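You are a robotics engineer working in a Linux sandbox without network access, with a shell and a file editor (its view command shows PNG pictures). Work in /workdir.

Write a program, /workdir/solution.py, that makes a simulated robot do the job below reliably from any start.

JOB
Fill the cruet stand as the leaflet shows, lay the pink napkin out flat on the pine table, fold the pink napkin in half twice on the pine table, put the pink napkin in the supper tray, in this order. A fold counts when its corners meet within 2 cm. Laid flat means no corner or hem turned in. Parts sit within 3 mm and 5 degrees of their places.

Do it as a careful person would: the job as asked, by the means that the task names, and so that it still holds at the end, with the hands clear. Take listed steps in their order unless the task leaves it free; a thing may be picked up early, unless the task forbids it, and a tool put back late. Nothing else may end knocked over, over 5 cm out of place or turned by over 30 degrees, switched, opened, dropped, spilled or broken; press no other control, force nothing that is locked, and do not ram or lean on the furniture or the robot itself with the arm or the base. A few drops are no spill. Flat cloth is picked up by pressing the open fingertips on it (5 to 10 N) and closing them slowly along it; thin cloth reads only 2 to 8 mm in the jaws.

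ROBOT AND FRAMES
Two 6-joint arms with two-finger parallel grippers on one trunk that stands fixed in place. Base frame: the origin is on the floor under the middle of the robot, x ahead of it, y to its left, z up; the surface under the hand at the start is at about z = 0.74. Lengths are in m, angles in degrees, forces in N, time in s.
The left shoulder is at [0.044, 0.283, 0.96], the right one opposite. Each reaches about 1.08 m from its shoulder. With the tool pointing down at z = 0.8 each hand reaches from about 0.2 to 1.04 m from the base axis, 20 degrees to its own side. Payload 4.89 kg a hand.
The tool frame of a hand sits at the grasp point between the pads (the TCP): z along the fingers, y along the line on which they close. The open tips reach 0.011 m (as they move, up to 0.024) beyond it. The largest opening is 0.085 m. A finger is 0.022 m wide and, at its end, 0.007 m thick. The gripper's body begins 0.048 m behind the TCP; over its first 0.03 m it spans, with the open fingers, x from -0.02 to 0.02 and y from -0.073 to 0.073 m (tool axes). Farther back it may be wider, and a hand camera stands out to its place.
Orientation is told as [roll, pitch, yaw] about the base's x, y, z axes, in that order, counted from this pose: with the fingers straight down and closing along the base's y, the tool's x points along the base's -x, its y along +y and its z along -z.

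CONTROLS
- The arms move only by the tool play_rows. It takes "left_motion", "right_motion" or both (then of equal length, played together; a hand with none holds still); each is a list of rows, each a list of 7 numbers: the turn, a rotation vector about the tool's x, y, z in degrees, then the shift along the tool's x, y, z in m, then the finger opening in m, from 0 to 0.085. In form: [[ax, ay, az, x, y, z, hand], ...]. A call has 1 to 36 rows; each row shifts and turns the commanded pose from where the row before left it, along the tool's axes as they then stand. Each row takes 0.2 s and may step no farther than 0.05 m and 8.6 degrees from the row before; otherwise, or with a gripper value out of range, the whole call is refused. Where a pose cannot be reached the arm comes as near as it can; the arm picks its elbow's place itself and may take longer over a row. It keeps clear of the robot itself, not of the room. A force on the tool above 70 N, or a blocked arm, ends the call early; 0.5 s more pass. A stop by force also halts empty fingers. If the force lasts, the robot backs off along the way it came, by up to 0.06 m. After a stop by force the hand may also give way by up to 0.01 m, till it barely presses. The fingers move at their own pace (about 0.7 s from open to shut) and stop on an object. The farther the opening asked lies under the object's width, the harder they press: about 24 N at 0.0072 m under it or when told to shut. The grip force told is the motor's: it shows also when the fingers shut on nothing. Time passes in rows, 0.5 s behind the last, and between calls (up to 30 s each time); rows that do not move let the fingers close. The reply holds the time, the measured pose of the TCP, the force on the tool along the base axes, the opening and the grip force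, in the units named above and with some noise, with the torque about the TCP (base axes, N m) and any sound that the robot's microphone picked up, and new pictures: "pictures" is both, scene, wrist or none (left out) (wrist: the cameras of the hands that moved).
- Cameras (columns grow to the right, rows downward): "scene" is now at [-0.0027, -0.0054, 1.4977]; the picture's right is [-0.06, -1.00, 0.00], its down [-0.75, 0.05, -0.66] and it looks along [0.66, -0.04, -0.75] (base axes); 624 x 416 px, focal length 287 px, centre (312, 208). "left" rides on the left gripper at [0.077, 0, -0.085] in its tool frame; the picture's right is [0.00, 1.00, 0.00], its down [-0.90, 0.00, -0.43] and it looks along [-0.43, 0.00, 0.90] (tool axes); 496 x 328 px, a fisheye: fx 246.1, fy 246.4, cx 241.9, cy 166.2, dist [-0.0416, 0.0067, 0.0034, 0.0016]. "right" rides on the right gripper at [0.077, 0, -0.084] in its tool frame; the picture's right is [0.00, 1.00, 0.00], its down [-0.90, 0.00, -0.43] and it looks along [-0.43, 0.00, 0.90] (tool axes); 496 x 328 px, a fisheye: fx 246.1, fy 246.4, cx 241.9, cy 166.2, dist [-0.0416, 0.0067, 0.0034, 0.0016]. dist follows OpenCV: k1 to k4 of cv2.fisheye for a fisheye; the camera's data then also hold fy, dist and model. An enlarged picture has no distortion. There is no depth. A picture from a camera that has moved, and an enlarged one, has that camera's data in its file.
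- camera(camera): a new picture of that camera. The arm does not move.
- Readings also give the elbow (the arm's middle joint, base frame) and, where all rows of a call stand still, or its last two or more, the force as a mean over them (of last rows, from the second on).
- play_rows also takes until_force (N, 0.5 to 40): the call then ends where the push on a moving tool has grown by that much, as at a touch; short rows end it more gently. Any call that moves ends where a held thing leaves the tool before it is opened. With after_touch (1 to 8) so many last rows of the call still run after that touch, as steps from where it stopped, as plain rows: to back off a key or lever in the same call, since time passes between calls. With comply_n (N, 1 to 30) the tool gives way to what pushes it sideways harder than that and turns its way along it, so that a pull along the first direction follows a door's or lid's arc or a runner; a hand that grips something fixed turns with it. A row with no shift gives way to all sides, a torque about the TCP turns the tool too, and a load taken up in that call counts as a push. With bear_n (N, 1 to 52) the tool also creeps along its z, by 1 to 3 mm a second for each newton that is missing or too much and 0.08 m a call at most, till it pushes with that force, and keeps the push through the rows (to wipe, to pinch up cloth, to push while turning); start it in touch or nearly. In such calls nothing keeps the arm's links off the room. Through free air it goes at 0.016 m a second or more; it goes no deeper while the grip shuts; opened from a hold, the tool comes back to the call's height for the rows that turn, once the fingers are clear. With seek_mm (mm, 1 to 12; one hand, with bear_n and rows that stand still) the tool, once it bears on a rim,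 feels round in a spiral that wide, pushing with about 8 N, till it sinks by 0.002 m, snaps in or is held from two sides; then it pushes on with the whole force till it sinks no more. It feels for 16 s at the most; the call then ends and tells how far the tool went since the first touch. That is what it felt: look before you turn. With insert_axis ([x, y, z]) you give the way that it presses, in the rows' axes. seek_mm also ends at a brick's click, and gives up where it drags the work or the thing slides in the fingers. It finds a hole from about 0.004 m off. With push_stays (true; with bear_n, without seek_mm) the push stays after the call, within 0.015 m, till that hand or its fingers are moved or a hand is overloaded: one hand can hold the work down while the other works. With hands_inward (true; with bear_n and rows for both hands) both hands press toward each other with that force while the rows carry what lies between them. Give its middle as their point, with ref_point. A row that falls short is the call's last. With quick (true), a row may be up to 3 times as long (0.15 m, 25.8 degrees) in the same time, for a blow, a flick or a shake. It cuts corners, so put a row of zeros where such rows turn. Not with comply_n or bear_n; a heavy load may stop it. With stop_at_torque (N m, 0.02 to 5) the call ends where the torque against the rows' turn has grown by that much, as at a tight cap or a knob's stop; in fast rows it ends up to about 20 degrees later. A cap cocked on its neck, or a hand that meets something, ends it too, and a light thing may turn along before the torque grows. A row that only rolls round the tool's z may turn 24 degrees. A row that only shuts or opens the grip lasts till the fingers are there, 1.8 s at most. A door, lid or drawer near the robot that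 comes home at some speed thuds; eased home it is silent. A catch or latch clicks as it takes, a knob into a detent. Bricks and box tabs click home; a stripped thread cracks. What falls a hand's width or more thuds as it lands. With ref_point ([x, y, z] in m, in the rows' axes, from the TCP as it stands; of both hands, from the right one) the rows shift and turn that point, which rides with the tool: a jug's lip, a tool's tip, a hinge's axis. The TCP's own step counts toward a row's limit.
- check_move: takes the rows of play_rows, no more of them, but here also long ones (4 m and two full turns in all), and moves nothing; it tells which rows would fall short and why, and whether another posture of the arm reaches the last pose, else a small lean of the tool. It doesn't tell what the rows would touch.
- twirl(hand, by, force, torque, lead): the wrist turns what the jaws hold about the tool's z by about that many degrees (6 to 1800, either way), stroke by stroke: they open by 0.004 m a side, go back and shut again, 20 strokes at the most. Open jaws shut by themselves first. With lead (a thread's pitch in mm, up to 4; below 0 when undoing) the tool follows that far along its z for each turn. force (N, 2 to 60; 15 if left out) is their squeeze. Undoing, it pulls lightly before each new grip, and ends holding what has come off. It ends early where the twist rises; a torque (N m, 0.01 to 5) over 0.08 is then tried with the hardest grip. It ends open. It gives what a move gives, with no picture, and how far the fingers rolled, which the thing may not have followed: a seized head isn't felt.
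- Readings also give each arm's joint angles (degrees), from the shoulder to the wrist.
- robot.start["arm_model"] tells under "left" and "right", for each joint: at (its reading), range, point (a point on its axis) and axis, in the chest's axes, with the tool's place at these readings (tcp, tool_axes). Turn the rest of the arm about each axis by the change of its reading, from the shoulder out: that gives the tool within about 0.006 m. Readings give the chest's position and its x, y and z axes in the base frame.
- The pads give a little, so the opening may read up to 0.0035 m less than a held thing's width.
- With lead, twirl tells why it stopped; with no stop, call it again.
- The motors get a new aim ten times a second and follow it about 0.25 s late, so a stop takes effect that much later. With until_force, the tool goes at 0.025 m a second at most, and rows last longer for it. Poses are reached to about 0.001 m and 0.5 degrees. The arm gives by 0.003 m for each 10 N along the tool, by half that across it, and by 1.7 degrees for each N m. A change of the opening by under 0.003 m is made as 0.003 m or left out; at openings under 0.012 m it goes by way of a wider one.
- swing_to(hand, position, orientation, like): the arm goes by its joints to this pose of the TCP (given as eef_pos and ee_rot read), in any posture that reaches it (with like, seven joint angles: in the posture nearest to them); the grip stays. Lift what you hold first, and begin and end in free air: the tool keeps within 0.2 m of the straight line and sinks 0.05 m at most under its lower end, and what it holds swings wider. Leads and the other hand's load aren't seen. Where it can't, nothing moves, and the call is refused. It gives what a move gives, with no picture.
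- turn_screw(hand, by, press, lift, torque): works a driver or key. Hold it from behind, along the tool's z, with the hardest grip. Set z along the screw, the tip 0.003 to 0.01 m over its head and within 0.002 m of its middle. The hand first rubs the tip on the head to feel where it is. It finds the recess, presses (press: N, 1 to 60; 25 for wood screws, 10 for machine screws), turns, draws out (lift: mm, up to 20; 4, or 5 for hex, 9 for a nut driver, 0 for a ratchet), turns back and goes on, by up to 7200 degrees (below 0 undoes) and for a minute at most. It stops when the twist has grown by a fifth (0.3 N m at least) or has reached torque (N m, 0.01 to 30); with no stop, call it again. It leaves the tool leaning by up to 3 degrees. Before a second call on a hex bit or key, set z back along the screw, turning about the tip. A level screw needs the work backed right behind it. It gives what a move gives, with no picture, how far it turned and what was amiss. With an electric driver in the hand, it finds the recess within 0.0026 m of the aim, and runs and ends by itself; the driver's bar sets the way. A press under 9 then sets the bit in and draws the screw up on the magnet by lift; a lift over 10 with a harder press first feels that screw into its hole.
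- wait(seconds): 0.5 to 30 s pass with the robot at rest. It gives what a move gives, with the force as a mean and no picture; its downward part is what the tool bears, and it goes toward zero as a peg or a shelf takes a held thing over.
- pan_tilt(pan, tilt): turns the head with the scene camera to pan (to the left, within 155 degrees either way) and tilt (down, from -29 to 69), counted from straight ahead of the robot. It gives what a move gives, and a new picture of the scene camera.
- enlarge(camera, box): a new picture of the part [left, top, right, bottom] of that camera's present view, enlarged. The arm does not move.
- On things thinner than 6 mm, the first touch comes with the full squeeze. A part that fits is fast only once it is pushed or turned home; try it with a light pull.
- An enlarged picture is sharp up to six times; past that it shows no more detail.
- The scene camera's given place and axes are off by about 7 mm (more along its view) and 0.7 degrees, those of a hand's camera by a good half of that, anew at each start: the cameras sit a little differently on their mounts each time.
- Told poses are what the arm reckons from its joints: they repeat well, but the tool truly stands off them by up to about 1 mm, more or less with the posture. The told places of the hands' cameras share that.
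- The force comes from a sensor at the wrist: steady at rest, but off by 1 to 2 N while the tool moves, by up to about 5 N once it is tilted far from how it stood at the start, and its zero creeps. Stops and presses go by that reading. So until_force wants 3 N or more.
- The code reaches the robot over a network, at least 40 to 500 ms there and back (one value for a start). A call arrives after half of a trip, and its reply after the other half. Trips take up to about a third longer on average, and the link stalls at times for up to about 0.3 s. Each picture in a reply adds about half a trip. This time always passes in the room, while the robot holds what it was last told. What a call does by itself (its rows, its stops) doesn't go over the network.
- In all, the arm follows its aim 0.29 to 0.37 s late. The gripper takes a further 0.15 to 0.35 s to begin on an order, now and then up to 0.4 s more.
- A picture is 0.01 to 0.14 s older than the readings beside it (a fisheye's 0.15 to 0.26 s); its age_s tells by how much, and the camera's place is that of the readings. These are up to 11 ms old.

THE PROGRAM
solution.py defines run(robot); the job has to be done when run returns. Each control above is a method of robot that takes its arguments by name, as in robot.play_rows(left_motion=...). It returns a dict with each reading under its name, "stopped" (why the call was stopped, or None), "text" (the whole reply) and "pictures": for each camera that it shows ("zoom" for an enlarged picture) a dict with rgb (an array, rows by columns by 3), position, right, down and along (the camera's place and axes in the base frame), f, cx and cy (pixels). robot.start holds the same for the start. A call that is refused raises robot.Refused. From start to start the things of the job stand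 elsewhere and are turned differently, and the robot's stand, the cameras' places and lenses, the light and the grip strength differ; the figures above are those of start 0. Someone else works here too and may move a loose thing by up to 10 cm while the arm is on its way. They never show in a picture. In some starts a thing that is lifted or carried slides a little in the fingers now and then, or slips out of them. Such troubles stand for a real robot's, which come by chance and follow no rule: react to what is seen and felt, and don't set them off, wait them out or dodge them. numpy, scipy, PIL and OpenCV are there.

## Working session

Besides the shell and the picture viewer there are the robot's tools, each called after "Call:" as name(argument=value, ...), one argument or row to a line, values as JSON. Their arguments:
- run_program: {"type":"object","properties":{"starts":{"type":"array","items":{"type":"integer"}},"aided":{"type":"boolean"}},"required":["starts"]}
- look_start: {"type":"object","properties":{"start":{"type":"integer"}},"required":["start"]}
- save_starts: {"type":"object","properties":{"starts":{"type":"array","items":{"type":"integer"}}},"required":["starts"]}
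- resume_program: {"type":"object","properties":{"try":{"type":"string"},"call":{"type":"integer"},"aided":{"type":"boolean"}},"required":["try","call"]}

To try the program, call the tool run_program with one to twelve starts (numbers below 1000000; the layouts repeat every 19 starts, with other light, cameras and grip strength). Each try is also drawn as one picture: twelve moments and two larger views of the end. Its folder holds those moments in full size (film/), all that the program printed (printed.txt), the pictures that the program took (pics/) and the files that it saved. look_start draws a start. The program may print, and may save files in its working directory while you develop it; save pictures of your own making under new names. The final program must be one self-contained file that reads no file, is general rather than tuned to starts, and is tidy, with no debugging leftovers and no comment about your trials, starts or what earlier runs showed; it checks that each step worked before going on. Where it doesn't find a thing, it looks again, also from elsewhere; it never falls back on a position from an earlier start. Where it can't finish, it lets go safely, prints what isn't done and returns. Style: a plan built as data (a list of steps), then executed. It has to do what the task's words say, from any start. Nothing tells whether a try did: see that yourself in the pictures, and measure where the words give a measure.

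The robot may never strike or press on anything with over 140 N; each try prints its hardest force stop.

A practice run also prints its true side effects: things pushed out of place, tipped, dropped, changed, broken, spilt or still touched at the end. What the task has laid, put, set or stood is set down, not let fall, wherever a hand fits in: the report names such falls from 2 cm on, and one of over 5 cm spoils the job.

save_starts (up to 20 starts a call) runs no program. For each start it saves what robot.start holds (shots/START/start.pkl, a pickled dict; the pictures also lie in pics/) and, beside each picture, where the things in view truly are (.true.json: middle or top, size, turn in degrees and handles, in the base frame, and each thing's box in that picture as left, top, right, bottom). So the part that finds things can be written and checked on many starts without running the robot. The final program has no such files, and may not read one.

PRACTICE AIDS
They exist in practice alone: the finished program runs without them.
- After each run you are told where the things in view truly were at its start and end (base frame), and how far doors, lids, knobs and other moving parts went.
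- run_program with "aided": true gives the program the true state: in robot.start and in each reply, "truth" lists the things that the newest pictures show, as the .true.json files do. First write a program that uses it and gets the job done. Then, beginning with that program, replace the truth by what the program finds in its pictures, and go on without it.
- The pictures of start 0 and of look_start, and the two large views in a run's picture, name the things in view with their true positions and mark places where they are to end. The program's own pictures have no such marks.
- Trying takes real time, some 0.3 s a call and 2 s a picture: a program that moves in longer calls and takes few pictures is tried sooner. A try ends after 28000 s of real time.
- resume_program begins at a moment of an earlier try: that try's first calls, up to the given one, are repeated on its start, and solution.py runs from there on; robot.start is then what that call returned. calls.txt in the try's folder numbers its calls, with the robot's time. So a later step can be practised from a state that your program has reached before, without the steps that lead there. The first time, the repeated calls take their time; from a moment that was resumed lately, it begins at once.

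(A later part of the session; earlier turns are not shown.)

```bash
cd /workdir; cat dev/p5_*.py dev/p6_*.py
```

```text
# ---------------------------------------------------------------- the hand among the things

def hand_boxes(opening):
    """Fingers, gripper, camera and wrist as boxes in the tool's frame: ranges of x, y and z."""
    tip, gap = fingertip(opening), opening / 2
    fingers = [((-half, half), (side * gap, side * (gap + thick)), reach) for side in (-1, 1)
               for half, thick, reach in ((0.011, 0.0075, (tip - 0.038, tip)), (0.014, 0.03, (-0.045, tip - 0.036)))]
    span = 0.056 + 0.2 * opening
    return fingers + [((-0.02, 0.02), (-span, span), (-0.078, -0.045)), ((-0.04, 0.04), (-0.063, 0.063), (-0.15, -0.078)),
                      ((0.04, 0.1), (-0.022, 0.022), (-0.12, -0.068)), ((-0.05, 0.05), (-0.05, 0.05), (-0.3, -0.15))]


def hand_solids(pose, oversize):
    boxes = [box_corners(*box) for box in hand_boxes(pose.opening)]
    return [pose.position + (box + oversize * np.sign(box - box.mean(0))) @ pose.axes.T for box in boxes]


def finger_solids(pose):
    """What of the hand its own camera sees."""
    return hand_solids(pose, 0.0015)[:5]


def hand_points(pose):
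    """Points on the hand's underside."""
    upright = pose.axes[2, 2] < -0.85
    points = [box_corners(*(np.linspace(*span, int(abs(span[1] - span[0]) / 0.012) + 2) for span in (x, y)),
                          z[1:] if upright else np.linspace(*z, 3)) for x, y, z in hand_boxes(pose.opening)]
    return pose.position + np.vstack(points) @ pose.axes.T


def room_left(points, posts):
    """The least gap between the points and upright posts, each (x, y, radius, top over the table)."""
    posts = posts[np.all((posts[:, :2] > points[:, :2].min(0) - 0.1) & (posts[:, :2] < points[:, :2].max(0) + 0.1), 1)]
    aside = np.linalg.norm(points[:, None, :2] - posts[:, :2], axis=-1) - posts[:, 2]
    return float(np.min(np.maximum(aside, points[:, 2:] - TABLE_Z - posts[:, 3]), initial=0.06))


def posts_at(places, radius, top):
    places = np.reshape(places, (-1, 2))
    return np.column_stack([places, np.full(len(places), radius), np.full(len(places), top)])


def part_posts(shape, stance):
    if stance.lies():
        radius, length = shape.profile[1][0], shape.profile[-1][1]
        return posts_at(stance.foot[:2] + np.outer(np.linspace(0.01, length - 0.01, 6), stance.axes[:2, 2]), radius + 0.002, 2 * radius)
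    return np.vstack([posts_at(stance.foot[:2], radius, stance.foot[2] - TABLE_Z + height) for radius, height in shape.profile[1:]])


def tray_posts(tray):
    corners = tray.corners(TRAY_HALF - 0.005)
    return np.vstack([posts_at(np.linspace(a, b, 24), 0.007, TRAY_RIM) for a, b in zip(corners, np.roll(corners, 1, 0))])


class Scene:
    """What is known of the table and the things on it."""

    def __init__(self, rig):
        self.rig = rig
        self.wood = {}                                  # the table's colour in each hand's camera
        self.table = self.grid = self.leaflet = self.stand = None
        self.tray = self.tray_home = None               # it has a home while it stands aside
        self.loose = {}                                 # the stances of the parts on the table
        self.ruled_out = {name: [] for name in PARTS}   # stances that a closer look has not borne out
        self.hold = None                                # the part that is in the fingers
        self.seated = []                                # the parts that are in their places
        self.cloth = np.empty((0, 2))                   # points that the napkin covers
        self.bed = None                                 # the frame at the table's edge where it is spread and folded
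        self.misses = 0                                 # how many rounds of spreading it have failed in a row
        self.share_to_beat = 0.0                        # if less of it lies open than this, the last round brought no gain
        self.open_way = None                            # from its middle to where its four corners come together

    def posts(self, without=(), cloth=True):
        """All that stands on the table, as posts."""
        posts = [posts_at(self.cloth if cloth else [], 0.008, 0.04)]
        stances = dict(self.loose)
        if self.stand:
            stances.update({name: Stance(foot_in(self.stand, name)) for name in self.seated})
            block = box_corners(np.linspace(-0.115, 0.115, 17), (-0.026, 0.0, 0.026), [0])[:, :2]
            handle = np.linspace([-HANDLE_HALF, HANDLE_ROW], [HANDLE_HALF, HANDLE_ROW], 11)
            posts += [posts_at(self.stand.to_base(block), 0.011, STAND_TOP), posts_at(self.stand.to_base(handle), 0.0035, HANDLE_TOP)]
        posts += [part_posts(PARTS[name].shape, stance) for name, stance in stances.items() if name not in without]
        if self.tray:
            posts.append(tray_posts(self.tray))
        if self.leaflet:
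            for top in np.linspace(0.03, LEAFLET_TOP, 7):
                row = np.linspace([-LEAFLET_HALF, LEAFLET_LEAN * top], [LEAFLET_HALF, LEAFLET_LEAN * top], 22)
                posts.append(posts_at(self.leaflet.to_base(row), 0.012, top))
            posts.append(posts_at(self.leaflet.to_base(box_corners((-0.17, 0.0, 0.17), (0.14, 0.18), [0])[:, :2]), 0.05, LEAFLET_TOP))
        return np.vstack(posts)

    def is_open_table(self, xy, margin=0.0):
        """Which places lie on the table's top and not behind the leaflet, as the scene camera sees it."""
        inside = self.table.holds(xy, TABLE_HALF - margin)
        if self.leaflet:
            camera = self.leaflet.to_local(self.rig.camera_now("scene").position)
            local = self.leaflet.to_local(xy)
            crossing = camera[0] + (local[..., 0] - camera[0]) * -camera[1] / np.maximum(local[..., 1] - camera[1], 1e-3)
            inside &= ~((local[..., 1] > -0.005 - margin) & (np.abs(crossing) < LEAFLET_HALF + 0.02 + margin))
        return inside

    def travel(self, goals, load=0.0):
        """Bring hands to poses over the table, round the leaflet and each other; load is how far what they hold hangs under the TCP."""
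        posts = self.posts()
        starts = {hand: self.rig.aim[hand] for hand in goals}
        goals = {hand: completed(goal, starts[hand]) for hand, goal in goals.items()}
        apart = sum(SIDE[hand] * (starts[hand].position[1] + goals[hand].position[1]) / 2 for hand in goals)
        aside = max(0.3 - apart, 0.0) / 2 if len(goals) > 1 else 0.0

        def route(hand, back):
            start, goal = starts[hand], goals[hand]
            halfway = turn_about([0, 0, 1], (yaw_of(goal.axes) - yaw_of(start.axes)) / 2) @ start.axes
            top = max(start.position[2], goal.position[2])
            ends = [np.append(pose.position[:2], top) for pose in (start, goal)]
            ends = [end if reach_to_spare(hand, end, pose.axes) > 0.003 else pose.position for end, pose in zip(ends, (start, goal))]
            middle = np.append((ends[0] + ends[1])[:2] / 2 + [-back, aside * SIDE[hand]], top)
            return [start._replace(position=ends[0]), Pose(middle, halfway, goal.opening), goal._replace(position=ends[1]), goal]

        def room(path):
            between = [a._replace(position=a.position + part * (b.position - a.position), axes=(a, b)[part > 0.5].axes)
                       for a, b in zip(path[:2], path[1:3]) for part in (0.2, 0.4, 0.6, 0.8, 1.0)][:-1]
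            return min(0.015, *(room_left(np.vstack([hand_points(pose), pose.position - [0, 0, load]]), posts) for pose in between))

        self.rig.go({hand: max((route(hand, back) for back in (0.0, 0.08, 0.16, 0.3)), key=room) for hand in goals}, rest=2)
        self.rig.take_bearings(goals)

    def lift_hands(self, hands):
        """Raise the hands over all that stands on the table but the leaflet, and turn the fingers straight down."""
        aims = {hand: self.rig.aim[hand] for hand in hands}
        self.rig.move({hand: [Pose(at_height(aim.position, max(aim.position[2] - TABLE_Z, 0.16)), tool_axes(yaw_of(aim.axes)))]
                       for hand, aim in aims.items()})

    def park(self, hands=HANDS):
        """Take the hands out of the scene camera's view of the table."""
        places = {hand: np.array([0.4, 0.54 * SIDE[hand], 1.1]) for hand in hands}
        away = [hand for hand in hands if distance(self.rig.pose(hand).position, places[hand]) > 0.02]
        if away:
            self.lift_hands(away)
            self.travel({hand: Pose(places[hand], tool_axes()) for hand in away})

    def find_table(self):
        self.park()
        for pan, tilt in ((None, None), (0, 46), (0, 35), (20, 46), (-20, 46)):
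            if pan is not None:
                self.rig.turn_head(pan, tilt)
            view = self.rig.picture("scene")
            self.table = find_table(view)
            if self.table and view.shows(at_height(self.table.corners(TABLE_HALF), 0.0), 8).all():
                break
        if not self.table:
            raise Trouble("the pine table is not in sight")
        corners = self.table.corners(TABLE_HALF)
        self.grid = Grid(corners.min(0), corners.max(0), 0.004)

    def calibrate(self):
        """Learn how the cameras sit on their mounts, from pictures of the table's grain out of many poses."""
        rig, pictures = self.rig, {hand: [] for hand in HANDS}
        for yaw, height, ahead in ((0, 0.28, -0.14), (70, 0.21, -0.11), (0, 0.16, -0.09), (-70, 0.21, -0.17)):
            self.travel({hand: Pose(at_height(self.table.to_base([ahead, 0.05 + 0.27 * SIDE[hand]]), height),
                                    tool_axes(yaw, 10), WIDE_OPEN) for hand in HANDS})
            for hand in HANDS:
                pictures[hand].append((hand, rig.picture(hand).picture))
        self.park()
        overhead = [("scene", view.picture) for view in self.scene_views()]
        corners = self.table.corners(TABLE_HALF - 0.01)
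        grid = Grid(corners.min(0), corners.max(0), 0.002)
        for hand in HANDS:
            rig.errors, _ = align_on_grain(pictures[hand], rig.errors, [hand], grid)
        rig.errors, agreement = align_on_grain(pictures["left"] + pictures["right"] + overhead, rig.errors, [*HANDS, "scene"], grid)
        if agreement < 0.8:
            raise Trouble("the cameras' pictures of the table do not agree")
        views = {hand: [View(picture, rig.errors[hand]) for _, picture in pictures[hand]] for hand in HANDS}
        self.wood = {hand: wood_colour(np.array([log_colours(view.rgb[::4, ::4]) for view in views[hand]])) for hand in HANDS}
        table = fit_table(views["left"] + views["right"], self.table)
        if not table:
            raise Trouble("the table's near edge is not in sight")
        self.table = table

    def scene_views(self):
        return [self.rig.close_up("scene", box_around(self.table.to_base([0.0, across]), (TABLE_HALF[0], 0.24), 0.05))
                for across in (0.42, 0.0, -0.42)]

    def hand_sight(self, hand, view):
        """This view of the hand's camera, sorted by colour, without the fingers."""
        fingers = covered_by(view, finger_solids(self.rig.pose(hand)))
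        return Sight([view], [colour_shares(view, self.wood[hand])]).without(lambda _: fingers)

    def sight_from_above(self):
        """The table as the hands' cameras see it from several places over it."""
        sight = Sight([])
        for ahead, across in ((-0.24, 0.42), (-0.24, 0.17), (-0.02, 0.17), (-0.02, 0.42)):
            self.travel({hand: Pose(at_height(self.table.to_base([ahead, across * SIDE[hand]]), 0.31), tool_axes(), WIDE_OPEN) for hand in HANDS})
            for hand in HANDS:
                sight += self.hand_sight(hand, self.rig.picture(hand))
        self.park()
        return sight

    def look_over(self, *wanted):
        """Find all things anew with the scene camera. What is wanted and not seen is then sought with the hands' cameras."""
        self.park()
        sight, known = Sight(self.scene_views()), self.stand
        self.leaflet = find_leaflet(sight, self.grid) or self.leaflet
        self.stand, self.tray, self.loose, self.cloth = None, None, {}, np.empty((0, 2))
        self.take_in(sight)
        if self.missing(wanted):
            self.ruled_out.update({name: [] for name in self.missing(wanted) if name in PARTS})
            self.take_in(self.sight_from_above())
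        if known and self.stand and self.stand.is_near(known, 0.01, 6):
            self.stand = known
        if self.missing(wanted):
            raise Trouble(f"the {self.missing(wanted)[0]} is nowhere to be seen")

    def missing(self, wanted):
        found = {"stand": self.stand, "tray": self.tray, "napkin": len(self.cloth), **self.loose}
        return [name for name in wanted if not found.get(name)]

    def take_in(self, sight):
        """Add what this sight shows to the things found so far."""
        allowed = self.is_open_table(self.grid.xy)
        self.tray = self.tray or find_tray(sight, self.grid)
        self.stand = self.stand or find_stand(sight, self.grid, allowed, self.seated)
        if self.stand:
            sight = sight.without(lambda view: covered_by(view, [stand_block(self.stand), *stand_contents(self.stand, self.seated)]))
        for name in self.missing(set(PARTS) - set(self.seated)):
            stance = find_part(sight, self.grid, allowed, name, self.ruled_out[name])
            if stance:
                self.loose[name] = stance
        cloth = None if len(self.cloth) else cloth_mask(sight, self.grid, 0.015, allowed)
        if cloth is not None:
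            self.cloth = self.grid.xy[::3, ::3][cloth[::3, ::3]]
            for stance in self.loose.values():
                self.cloth = self.cloth[np.linalg.norm(self.cloth - stance.foot[:2], axis=1) > 0.03]


def survey(scene):
    scene.find_table()
    scene.calibrate()
    scene.look_over("stand", "tray", "napkin", *PARTS)


# ---------------------------------------------------------------- handling the parts

LOOK_HEIGHT, CARRY_HEIGHT = 0.155, 0.122
GRIP_PLAY, RELEASE_PLAY = 0.02, 0.008
FALLEN_PITCH = -30


class Hold(namedtuple("Hold", "name hand width foot axes")):
    """A part in the fingers: their opening, and the part's foot and axes in the tool's frame."""

    @classmethod
    def of(cls, rig, name, hand, stance):
        pose = rig.pose(hand)
        return cls(name, hand, pose.opening, pose.axes.T @ (stance.foot - pose.position), pose.axes.T @ stance.axes)

    def stance(self, rig):
        pose = rig.pose(self.hand)
        return Stance(pose.position + pose.axes @ self.foot, pose.axes @ self.axes)

    def lasts(self, rig):
        return abs(rig.width(self.hand) - self.width) < 0.005

    def standing(self, foot, axes):
        """The pose nearest to these axes in which the part stands upright with its foot at this point."""
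        top = axes @ self.axes[:, 2]
        axes = turn_about(np.cross(top, [0, 0, 1]), np.degrees(np.arccos(min(top[2], 1.0)))) @ axes
        return Pose(foot - axes @ self.foot, axes)


def grip_pose(shape, foot, yaw, pitch, play):
    axes = tool_axes(yaw, pitch)
    tips = foot + [0, 0, shape.tips + 0.011 * abs(np.sin(np.radians(pitch)))]
    return Pose(tips - axes[:, 2] * fingertip(shape.held), axes, shape.held + play)


def best_grip(hand, shape, foot, pitch, play, posts):
    """(merit, pose) of the way round to hold a part at this place that leaves the hand the most room."""
    options = [(-1.0, None)]
    for yaw in range(-120, 121, 10):
        pose = grip_pose(shape, foot, yaw, pitch, play)
        if reach_to_spare(hand, pose.position + [0, 0, CARRY_HEIGHT + 0.01], pose.axes) > 0.004:
            room = room_left(hand_points(pose), posts)
            options.append((min(room, 0.008) + 0.1 * min(room, 0.025) - 1e-5 * abs(yaw) - 2e-4 * abs(pitch), pose))
    return max(options, key=lambda option: option[0])


def best_seating(scene, name, hand, pitch):
    """(merit, pose) of the hand that holds the part in its place."""
    posts = scene.posts(without=[name, "mustard pot"] if PARTS[name].shape is LID else [name])
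    return best_grip(hand, PARTS[name].shape, foot_in(scene.stand, name), pitch, RELEASE_PLAY, posts)


def choose_grip(scene, name):
    """The hand and its poses for taking the part, if it is on the table, and for setting it into the stand."""
    options = []
    for hand, pitch in itertools.product(HANDS, (0, -15, -28)):
        take = put = best_seating(scene, name, hand, pitch)
        if name in scene.loose:
            take = best_grip(hand, PARTS[name].shape, scene.loose[name].foot, pitch, GRIP_PLAY, scene.posts(without=[name]))
        options.append((min(take[0], put[0]), hand, take[1], put[1]))
        if options[-1][0] > 0.004:
            break
    merit, *choice = max(options, key=lambda option: option[0])
    if merit < -0.02:
        raise Trouble(f"no hand can reach both the {name} and its place")
    return choice


def hand_edges(scene, hand, points, solids=()):
    """The edges in a close-up of these points from the hand's camera."""
    rig = scene.rig
    return Edges(rig.close_up(hand, points), [*finger_solids(rig.pose(hand)), *solids])


def close_on(scene, name, hand, pose, width):
    """Go down to the pose by feel, and close the fingers on the part, which has this width there."""
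    rig = scene.rig
    if rig.move({hand: [pose]}, until_force=4):
        raise Trouble(f"the fingers met something on their way down to the {name}")
    rig.grip({hand: 0.0})
    rig.go({hand: [Pose()]})
    note("grip", name, rig.width(hand))
    if abs(rig.width(hand) - width + 0.001) > 0.004:
        raise Trouble(f"the fingers did not close on the {name}")


def take_part(scene, name, hand, pose):
    """Look at the upright part from close by, close the fingers on it and note how it sits in them."""
    rig, shape, foot = scene.rig, PARTS[name].shape, scene.loose[name].foot
    height = shape.profile[-1][1]
    scene.travel({hand: pose._replace(position=at_height(pose.position, LOOK_HEIGHT), opening=0.07)})
    seen, support = fit_part(hand_edges(scene, hand, box_around(foot, 0.04, height)), shape, foot, 0.012)
    note("look", name, seen, support)
    if support < 0.65:
        scene.ruled_out[name].append(scene.loose[name])
        raise Trouble(f"the {name} is not where it was")
    pose = pose._replace(position=pose.position + seen - foot)
    above = pose.position + [0, 0, height - shape.tips + 0.008]
    rig.go({hand: [pose._replace(position=at_height(above, LOOK_HEIGHT))]})
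    rig.go({hand: [Pose(np.maximum(above, at_height(above, 0.13)))]})
    close_on(scene, name, hand, pose, shape.held)
    foot, support = fit_part(hand_edges(scene, hand, box_around(seen, 0.03, height)), shape, seen, 0.005)
    note("held", name, foot, support, mm(foot - seen))
    if support < 0.5:
        raise Trouble(f"the {name} does not sit well in the fingers")
    del scene.loose[name]
    scene.hold = Hold.of(rig, name, hand, Stance(foot))


def set_on_table(scene, axes):
    """Stand the held part on the freest spot near the hand, with the tool about in these axes, and let it go."""
    rig, hold, posts = scene.rig, scene.hold, scene.posts()
    hand = hold.hand

    def holding(spot, height):
        return hold.standing(at_height(spot, height), axes)._replace(opening=0.0)

    def merit(spot):
        low, high = holding(spot, 0.0), holding(spot, CARRY_HEIGHT)
        return (min(reach_to_spare(hand, pose.position, pose.axes) - 0.02 for pose in (low, high)) > 0,
                min(room_left(hand_points(low._replace(opening=0.07)), posts), 0.025)
                + room_left(at_height([spot], 0.0), posts) - 0.02 * distance(spot, rig.aim[hand].position[:2]))

    spots = Grid((0.45, -0.3), (0.85, 0.55), 0.03).xy.reshape(-1, 2)
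    spot = max(spots[scene.is_open_table(spots, 0.08) & ~scene.tray.holds(spots, TRAY_HALF)], key=merit)
    rig.go({hand: [raised(rig.aim[hand], max(TABLE_Z + CARRY_HEIGHT - hold.stance(rig).foot[2], 0.0))]}, speed=0.15)
    over = holding(spot, CARRY_HEIGHT)
    scene.travel({hand: over._replace(axes=tool_axes(yaw_of(axes)))}, load=hold.foot[2])
    rig.go({hand: [over, holding(spot, 0.025)]}, speed=0.12)
    rig.move({hand: [holding(spot, -0.01)]}, until_force=4)
    note("set on table", hold.stance(rig))
    scene.hold = None
    rig.let_go([hand], 0.07)
    rig.go({hand: [raised(rig.aim[hand], CARRY_HEIGHT)]})


def fallen_grip(hand, shape, stance):
    """The pose for taking a fallen part by its waist, with the hand leaning over its top."""
    radius, length = shape.profile[1]
    yaw = -SIDE[hand] * np.clip(-SIDE[hand] * heading(-stance.axes[:, 2]), -150, 179)
    axes = tool_axes(yaw, FALLEN_PITCH)
    waist = stance.foot + 0.6 * length * stance.axes[:, 2]
    tips = waist + axes[:, 2] * (radius - 0.009) / -axes[2, 2]
    return Pose(tips - axes[:, 2] * fingertip(2 * radius), axes, 2 * radius + 0.03)


def stand_up(scene, name):
    """Take a part that has fallen over, turn it upright and set it on the table."""
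    rig, shape, stance = scene.rig, PARTS[name].shape, scene.loose[name]

    def merit(hand):
        pose = fallen_grip(hand, shape, stance)
        return min(reach_to_spare(hand, raised(pose, CARRY_HEIGHT).position, pose.axes), 0.05) + 0.05 * (pose.axes[:2, 2] @ -stance.axes[:2, 2])

    for _ in range(3):
        hand = max(HANDS, key=merit)
        scene.travel({hand: raised(fallen_grip(hand, shape, stance), CARRY_HEIGHT)._replace(opening=WIDE_OPEN)})
        sight = scene.hand_sight(hand, rig.close_up(hand, box_around(stance.foot, 0.11, 0.04)))
        expected, stance = stance, find_part(sight, Grid.around(stance.foot, 0.08, 0.004), True, name)
        note("fallen", expected, stance)
        if not stance or not stance.lies():
            scene.ruled_out[name].append(expected)
            raise Trouble(f"the {name} is not where it was")
        if stance.axes[:, 2] @ expected.axes[:, 2] > 0.9:
            break
    pose = fallen_grip(hand, shape, stance)
    rig.go({hand: [raised(pose, CARRY_HEIGHT), raised(pose, 0.04)]}, speed=0.12)
    close_on(scene, name, hand, pose, 2 * shape.profile[1][0])
    del scene.loose[name]
    aligned = Frame(rig.tips(hand)[:2], yaw_of(pose.axes) + 180)
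    body = aligned.to_local(stance.foot + stance.axes[:, 2] * shape.profile[1][1] / 2)
    scene.hold = Hold.of(rig, name, hand, Stance.fallen(shape, Frame(aligned.to_base([body[0], 0.0]), aligned.yaw)))
    set_on_table(scene, tool_axes(110 * SIDE[hand], FALLEN_PITCH + 90))


# ---------------------------------------------------------------- filling the stand

def sight_place(scene, reach):
    """Where the held part's foot is to go, as the hand's camera sees it now; or None."""
    hold = scene.hold
    if not hold.lasts(scene.rig):
        raise Trouble(f"the {hold.name} has slipped out of the fingers")
    part, solids = PARTS[hold.name], part_solids(PARTS[hold.name].shape, *hold.stance(scene.rig))
    if part.shape is LID:
        pot = foot_in(scene.stand, "mustard pot")
        seen, support = fit_part(hand_edges(scene, hold.hand, box_around(pot, 0.04, 0.05), solids), POT, pot, reach, STAND_TOP)
        note("hole", hold.name, seen, support)
        return at_height(seen, part.seat) if support > 0.6 else None
    near = Frame(scene.stand.to_base([np.clip(part.hole, -0.04, 0.04), 0.0]), scene.stand.yaw)
    edges = hand_edges(scene, hold.hand, at_height(near.corners((0.095, 0.045)), STAND_TOP), solids + stand_contents(scene.stand, scene.seated))
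    stand, support = refit_stand(edges, scene.stand, reach)
    note("hole", hold.name, foot_in(stand, hold.name), stand.yaw, support)
    if support < 0.55:
        return None
    scene.stand = stand
    return foot_in(stand, hold.name)


def set_in_place(scene, axes):
    """Carry the held part over its place, with the tool about in these axes, and lower it until it stands there."""
    rig, name, hand = scene.rig, scene.hold.name, scene.hold.hand
    part, goal = PARTS[name], foot_in(scene.stand, name)
    depth = 0.006 if part.shape is LID else STAND_TOP - part.seat

    def holding(height):
        return {hand: [scene.hold.standing(goal + [0, 0, height], axes)]}

    def way_left():
        return scene.hold.stance(rig).foot[2] - goal[2]

    rig.go({hand: [raised(rig.aim[hand], CARRY_HEIGHT)]}, speed=0.15)
    scene.travel({hand: holding(CARRY_HEIGHT - part.seat)[hand][0]}, load=scene.hold.foot[2])
    goal = sight_place(scene, 0.01)
    if goal is None:
        raise Trouble("the stand is not where it was")
    rig.go(holding(CARRY_HEIGHT - part.seat), speed=0.12)
    rig.go(holding(depth + 0.03), speed=0.12)
    rig.settle([hand])
    again = sight_place(scene, 0.004)
    goal = goal if again is None else again
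    rig.go(holding(depth + 0.015), speed=0.06)
    rig.settle([hand])
    rig.move(holding(-0.005), speed=0.01, until_force=4)
    note("down", name, scene.hold.stance(rig).foot - goal)
    if way_left() > depth - 0.003:
        rig.move({hand: [Pose()] * 3}, bear_n=8, seek_mm=3, insert_axis=(rig.aim[hand].axes.T @ [0, 0, -1]).tolist())
        note("sought", name, scene.hold.stance(rig).foot - goal, rig.reading["text"][:600])
    elif way_left() > 0.002:
        rig.move({hand: [raised(rig.aim[hand], -way_left() - 0.003)]}, speed=0.01, until_force=8)
        note("pushed", name, scene.hold.stance(rig).foot - goal)
    if way_left() > max(depth - 0.002, 0.006):
        raise Trouble(f"the {name} does not go into its place")
    scene.hold = None
    rig.grip({hand: part.shape.held + RELEASE_PLAY})
    rig.go({hand: [Pose()]})
    rig.persist({hand: [Pose(at_height(rig.aim[hand].position, LOOK_HEIGHT + 0.01))]}, speed=0.12)


def is_in_place(scene, name, hand, pose):
    """Whether the hand's camera, over this pose, sees the part in its place."""
    part, goal = PARTS[name], foot_in(scene.stand, name)
    scene.travel({hand: Pose(at_height(pose.position, LOOK_HEIGHT + 0.01), pose.axes, 0.07)})
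    edges = hand_edges(scene, hand, box_around(goal, 0.035, part.seat + part.shape.profile[-1][1]))
    seen, support = fit_part(edges, part.shape, goal, 0.005, STAND_TOP - part.seat)
    note("seated", name, seen - goal, support)
    return support > 0.62 and distance(seen, goal) < 0.004


def seat_part(scene, name):
    if name not in scene.loose:
        hand, _, seating = choose_grip(scene, name)
        if is_in_place(scene, name, hand, seating):
            scene.seated.append(name)
            return
        scene.look_over(name, "stand", "tray")
    if scene.loose[name].lies():
        stand_up(scene, name)
        scene.look_over(name, "stand", "tray")
        if scene.loose[name].lies():
            raise Trouble(f"the {name} has fallen over again")
    hand, taking, seating = choose_grip(scene, name)
    take_part(scene, name, hand, taking)
    set_in_place(scene, seating.axes)
    if not is_in_place(scene, name, hand, seating):
        raise Trouble(f"the {name} does not sit in its place")
    scene.seated.append(name)
```

```bash
cd /workdir; cat dev/p9_*.py dev/dbg.py dev/x13.py; for s in 6 4; do echo "=== $s"; tail -30 runs/048_start$s/printed.txt | cut -c1-220; tail -20 runs/048_start$s/log.txt | cut -c1-220; done
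```

```text
# ---------------------------------------------------------------- the plan

# A step raises Trouble unless it sees that it has worked. It is then tried again; if the napkin is Spoilt, from FRESH_START on.
Step = namedtuple("Step", "words action arguments", defaults=((),))

FRESH_START = Step("make room for the napkin", make_room)
PLAN = [
    Step("look over the table", survey),
    *(Step(f"set the {name} in its place in the cruet stand", seat_part, (name,)) for name in PARTS),
    FRESH_START,
    Step("lay the napkin out flat", spread_napkin),
    Step("fold the napkin in half", first_fold),
    Step("fold the napkin in half again", second_fold),
    Step("turn the napkin's open corner to the table's edge", turn_corner_to_edge),
    Step("put the tray back, if it was moved aside", put_tray_back),
    Step("put the napkin in the tray", put_in_tray),
]
TRIES = 8


def free_hands(scene):
    """Set down what the hands hold, and take them out of the way."""
    rig = scene.rig
    rig.take_bearings(HANDS)
    shut = [hand for hand in HANDS if rig.aim[hand].opening == 0]
    if scene.hold and scene.hold.lasts(rig):
        set_on_table(scene, rig.aim[scene.hold.hand].axes)
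    elif shut:
        if scene.bed and any(rig.width(hand) > EMPTY_JAWS and rig.tips(hand)[2] > TABLE_Z + 0.05 for hand in shut):
            draw_onto_bed(scene, shut)
        rig.let_go(shut, min(max(map(rig.width, shut)) + 0.025, WIDE_OPEN))
    scene.hold = None
    scene.park()


def carry_out(scene, plan):
    """Execute the steps in their order. Returns those that are not done."""
    index, failures, troubled = 0, Counter(), False
    while index < len(plan) and max(failures.values(), default=0) < TRIES:
        step = plan[index]
        note("STEP", step.words)
        try:
            if troubled:
                free_hands(scene)
            if troubled and index:
                scene.look_over("stand", "tray")
            step.action(scene, *step.arguments)
            index, troubled = index + 1, False
        except (Trouble, scene.rig.robot.Refused) as trouble:
            print(f"Could not {step.words}: {trouble}.")
            failures[step.words] += 1
            index, troubled = plan.index(FRESH_START) if isinstance(trouble, Spoilt) else index, True
    return plan[index:]


def run(robot):
    scene = Scene(Rig(robot))
    undone = carry_out(scene, PLAN)
    for tidy_up in (free_hands, put_tray_back):
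        try:
            tidy_up(scene)
        except (Trouble, robot.Refused) as trouble:
            print(f"Could not tidy up: {trouble}.")
    print("Not done: " + "; ".join(step.words for step in undone) + "." if undone else "The job is done.")


# ======== dev only
import time as _t, json as _j, pickle as _p, traceback as _tb
_log=open('log.txt','w'); _t0=_t.time(); _S={'clock':0,'n':0,'truth':{}}
np.set_printoptions(precision=4,suppress=True,linewidth=200)
def _f(x): return f'{x:.4g}' if isinstance(x,float) else str(x)
def note(*a):
    _log.write(f"[{_S['n']} {_t.time()-_t0:.0f}s sim{_S['clock']:.0f}] "+' '.join(_f(x) for x in a)+'\n'); _log.flush()
_print=print
def print(*a): note('PRINT',*a); _print(*a)
def keep(name,rgb): cv2.imwrite(f"k{_S['n']:03d}_{name}.jpg",np.clip(rgb,0,255).astype(np.uint8)[...,::-1])
def truth(name): return _S['truth'].get(name)
def _take(r):
    t=r.get('truth')
    if t:
        for x in (t['things'] if isinstance(t,dict) else t): _S['truth'].setdefault(x['name'],{}).update(x)
class _Spy:
    def __init__(s,r): s._r=r; s.start=r.start; s.Refused=r.Refused; s._c=open('moves.txt','w'); _take(r.start); _j.dump(r.start.get('truth'),open('truth.json','w'))
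    def __getattr__(s,k):
        def call(**kw):
            r=getattr(s._r,k)(**kw); _S['n']+=1; _S['clock']=r.get('clock',_S['clock']); _take(r)
            hs=[h for h in HANDS if h+'_motion' in kw or k=='wait'] if k!='check_move' else []
            s._c.write(f"{_S['n']} t{_S['clock']} {k} "+' '.join(f'{a}={len(b) if a.endswith("motion") else b}' for a,b in kw.items())+' '+' '.join(f"{h[0].upper()} {r[h+'_eef_pos']} {r[h+'_ee_rot']} F{r[h+'_contact_force']} w{r[h+'_gripper_width']} g{r[h+'_grip_force']}" for h in hs)+f" {r.get('stopped') or ''}\n"); s._c.flush()
            if k=='play_rows' and 'last_text' not in _S: _S['last_text']=1; s._c.write(r['text']+'\n'+str(list(r))+'\n')
            if r.get('stopped') or 'sound' in r.get('text','').lower(): note('  stop',r.get('stopped'),[l for l in r['text'].split('\n') if 'sound' in l.lower()])
            return r
        return call
_run=run
_init=Scene.__init__
def _init2(s,rig): _init(s,rig); _S['scene']=s
Scene.__init__=_init2
def run(robot):
    try: _run(_Spy(robot))
    except Exception: note('CRASH',_tb.format_exc()); _print('CRASH')
    s=_S['scene']; _p.dump(dict(errors=s.rig.errors,table=tuple(s.table),wood=s.wood,**{k:getattr(s,k) and tuple(getattr(s,k)) for k in ('leaflet','tray','stand','bed','tray_home')},seated=s.seated,open_way=s.open_way,loose={k:tuple(v) for k,v in s.loose.items()}),open('state.pkl','wb')); note('END')
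import os as _os
START=int(_os.getcwd().split('start')[-1]) if 'start' in _os.getcwd() else -1
note('cwd',_os.getcwd())
def show_cloth(view,c):
    if c is None: note('CLOTH none'); return
    n=truth('pink napkin') or {}
    im=np.ascontiguousarray(view.from_above(c.grid,0.002)[0]); px=lambda p:tuple(np.round(c.grid.pixels(p)).astype(int))
    for p in c.outline[::6]: cv2.circle(im,px(p),0,(0,0,255),-1)
    for k in c.corners: cv2.line(im,px(k.tip),px(k.tip+0.012*k.inward),(0,120,0),1)
    for p in n.get('own_corners',[]): cv2.circle(im,px(np.array(p)),4,(255,0,0),1)
    im=np.ascontiguousarray(im[::-1,::-1]); H,W=im.shape[:2]
    for k in c.corners: x,y=px(k.tip-0.018*k.inward); cv2.putText(im,f'{k.merit:.2f}',(W-x-15,H-y+4),0,0.45,(0,0,0),1,cv2.LINE_AA)
    keep('cloth',im); note('CLOTH area',c.area/0.09,'open',n.get('lies_open'),'top',n.get('top_z'),mm(np.array(n.get('own_corners',[[0,0,0]]))-[0,0,0.74]),'gaps',_gaps(n))
def snapshot(scene,xy,h,hands=False):
    scene.rig.close_up('scene',box_around(xy,0.2,h))
    if hands:
        for hand in HANDS: scene.rig.picture(hand)
def jaws(scene,hands):
    for hand in hands:
        p=scene.rig.pose(hand); t=p.position+p.axes[:,2]*0.024
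        v=scene.rig.close_up(hand,[t+d for d in box_corners((-0.035,0.035),(-0.035,0.035),(-0.02,0.02))]); keep('jaw'+hand[0],v.rgb)
def mm(v): return np.round(np.asarray(v)*1000).astype(int).tolist()
def _gaps(n):
    if 'own_corners' not in n: return ''
    c=np.array(n['own_corners']); return mm(np.linalg.norm(c[:,None]-c,axis=-1)[np.triu_indices(4,1)])
def show_corner(view,grid,patch,corner,found):
    im=np.ascontiguousarray(cv2.resize(view.from_above(grid,0.002)[0],None,fx=2,fy=2)); px=lambda p:tuple(np.round(2*grid.pixels(p)+0.5).astype(int))
    if patch is not None:
        for p in patch.outline[::4]: cv2.circle(im,px(p),0,(0,0,255),-1)
    cv2.circle(im,px(corner.tip),3,(255,255,0),1)
    if found: cv2.line(im,px(found.tip),px(found.tip+0.012*found.inward),(0,120,0),1)
    c=np.array((truth('pink napkin') or {}).get('own_corners',[[0,0,0]]))
    for p in c: cv2.circle(im,px(p),4,(255,0,0),1)
    keep('corner',im[::-1,::-1]); near=c[np.linalg.norm(c[:,:2]-corner.tip,axis=1)<0.045]
    note('  corner seen-expected',found and mm(found.tip-corner.tip),'true-expected',mm(near-[*corner.tip,0.74]))
def gauge(scene,tag):
    if truth('pink napkin'):
        scene.rig.robot.enlarge(camera='scene',box=[200,100,460,300]); n=truth('pink napkin'); note('  TRUE',tag,mm(np.array(n['own_corners'])-[0,0,0.74]),'gaps',_gaps(n),'top',n['top_z'],'tips',[mm(p.position+p.axes[:,2]*0.0245-[0,0,0.74]) for p in map(scene.rig.pose,HANDS)])
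TRIES=4
_note=note
def note(*a):
    _note(*a)
    if _t.time()-_t0>2100 and a[0]=='STEP' or _t.time()-_t0>2400 and a[0]=='  front': _note('TIMEOUT'); raise RuntimeError('too long')
# drop a part so that it falls over, then go on with the plan
def _run(robot):
    scene=Scene(Rig(robot)); rig=scene.rig
    carry_out(scene,PLAN[:1])
    name=list(PARTS)[START%6]
    hand,taking,seating=choose_grip(scene,name)
    take_part(scene,name,hand,taking)
    rig.go({hand:[raised(rig.aim[hand],CARRY_HEIGHT)]},speed=0.15)
    a=rig.aim[hand].position
    goal=at_height(seating.position,a[2]-TABLE_Z)
    rig.move({hand:[Pose(a+0.15*(goal-a)),Pose(a+0.6*(goal-a),None,0.07)]})
    scene.hold=None; note('DROPPED',name)
    free_hands(scene); scene.look_over('stand','tray')
    note('truth',truth(name))
    print(carry_out(scene,PLAN[1:7]))
    free_hands(scene)
=== 6
CRASH
[23 96s sim27]   find mustard lid [(0.81, [803, 514], ''), (0.53, [623, 208], '')]
[23 96s sim27]   find vinegar bottle [(0.66, [749, 352], ''), (0.63, [735, 346], 'L')]
[23 96s sim27]   find salt pot [(0.84, [623, 342], ''), (0.77, [610, 334], 'L'), (0.66, [491, -36], '')]
[23 96s sim27]   find mustard pot [(0.89, [597, 200], ''), (0.8, [580, 193], 'L'), (0.47, [795, 484], 'L')]
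[25 102s sim47] look salt pot [0.6226 0.342  0.74  ] 0.9561
[30 112s sim57] grip salt pot 0.0315
[31 113s sim57] held salt pot [0.6231 0.3426 0.74  ] 0.8837 [0, 1, 0]
[32 115s sim58]   stop stopped in row 5 (left hand): the held thing left the tool; the commanded pose is now the measured one []
[32 115s sim58] CRASH Traceback (most recent call last):
  File "solution.py", line 2342, in run
    try: _run(_Spy(robot))
         ~~~~^^^^^^^^^^^^^
  File "solution.py", line 2395, in _run
    rig.go({hand:[raised(rig.aim[hand],CARRY_HEIGHT)]},speed=0.15)
    ~~~~~~^^^^^^^^^^^^^^^^^^^^^^^^^^^^^^^^^^^^^^^^^^^^^^^^^^^^^^^^
  File "solution.py", line 404, in go
    raise Trouble(stopped)
<run_path>.Trouble: stopped in row 5 (left hand): the held thing left the tool; the commanded pose is now the measured one

[32 115s sim58] END
=== 4
CRASH
[23 98s sim28]   stand 0.9963 Frame(centre=array([0.7846, 0.4039]), yaw=251.43589653969937)
[23 99s sim28]   find mustard pot [(0.91, [625, 587], ''), (0.84, [609, 574], 'L'), (0.54, [460, 436], 'L')]
[23 99s sim28]   find salt pot [(0.86, [593, 183], ''), (0.75, [578, 179], 'L'), (0.68, [433, 103], 'L')]
[23 99s sim28]   find mustard lid [(0.8, [455, 461], ''), (0.54, [651, 611], '')]
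[23 99s sim28]   find vinegar bottle [(0.68, [545, 403], ''), (0.63, [529, 393], 'L')]
[23 99s sim28]   find oil bottle [(0.8, [605, 393], ''), (0.78, [590, 385], 'L')]
[23 99s sim28]   find pepper pot [(0.64, [583, 317], ''), (0.56, [568, 311], 'L'), (0.22, [543, -193], '')]
[25 105s sim49] look mustard pot [0.6215 0.5741 0.74  ] 0.3509
[25 105s sim49] CRASH Traceback (most recent call last):
  File "solution.py", line 2342, in run
    try: _run(_Spy(robot))
         ~~~~^^^^^^^^^^^^^
  File "solution.py", line 2394, in _run
    take_part(scene,name,hand,taking)
    ~~~~~~~~~^^^^^^^^^^^^^^^^^^^^^^^^
  File "solution.py", line 1272, in take_part
    raise Trouble(f"the {name} is not where it was")
<run_path>.Trouble: the mustard pot is not where it was

[25 105s sim49] END
```

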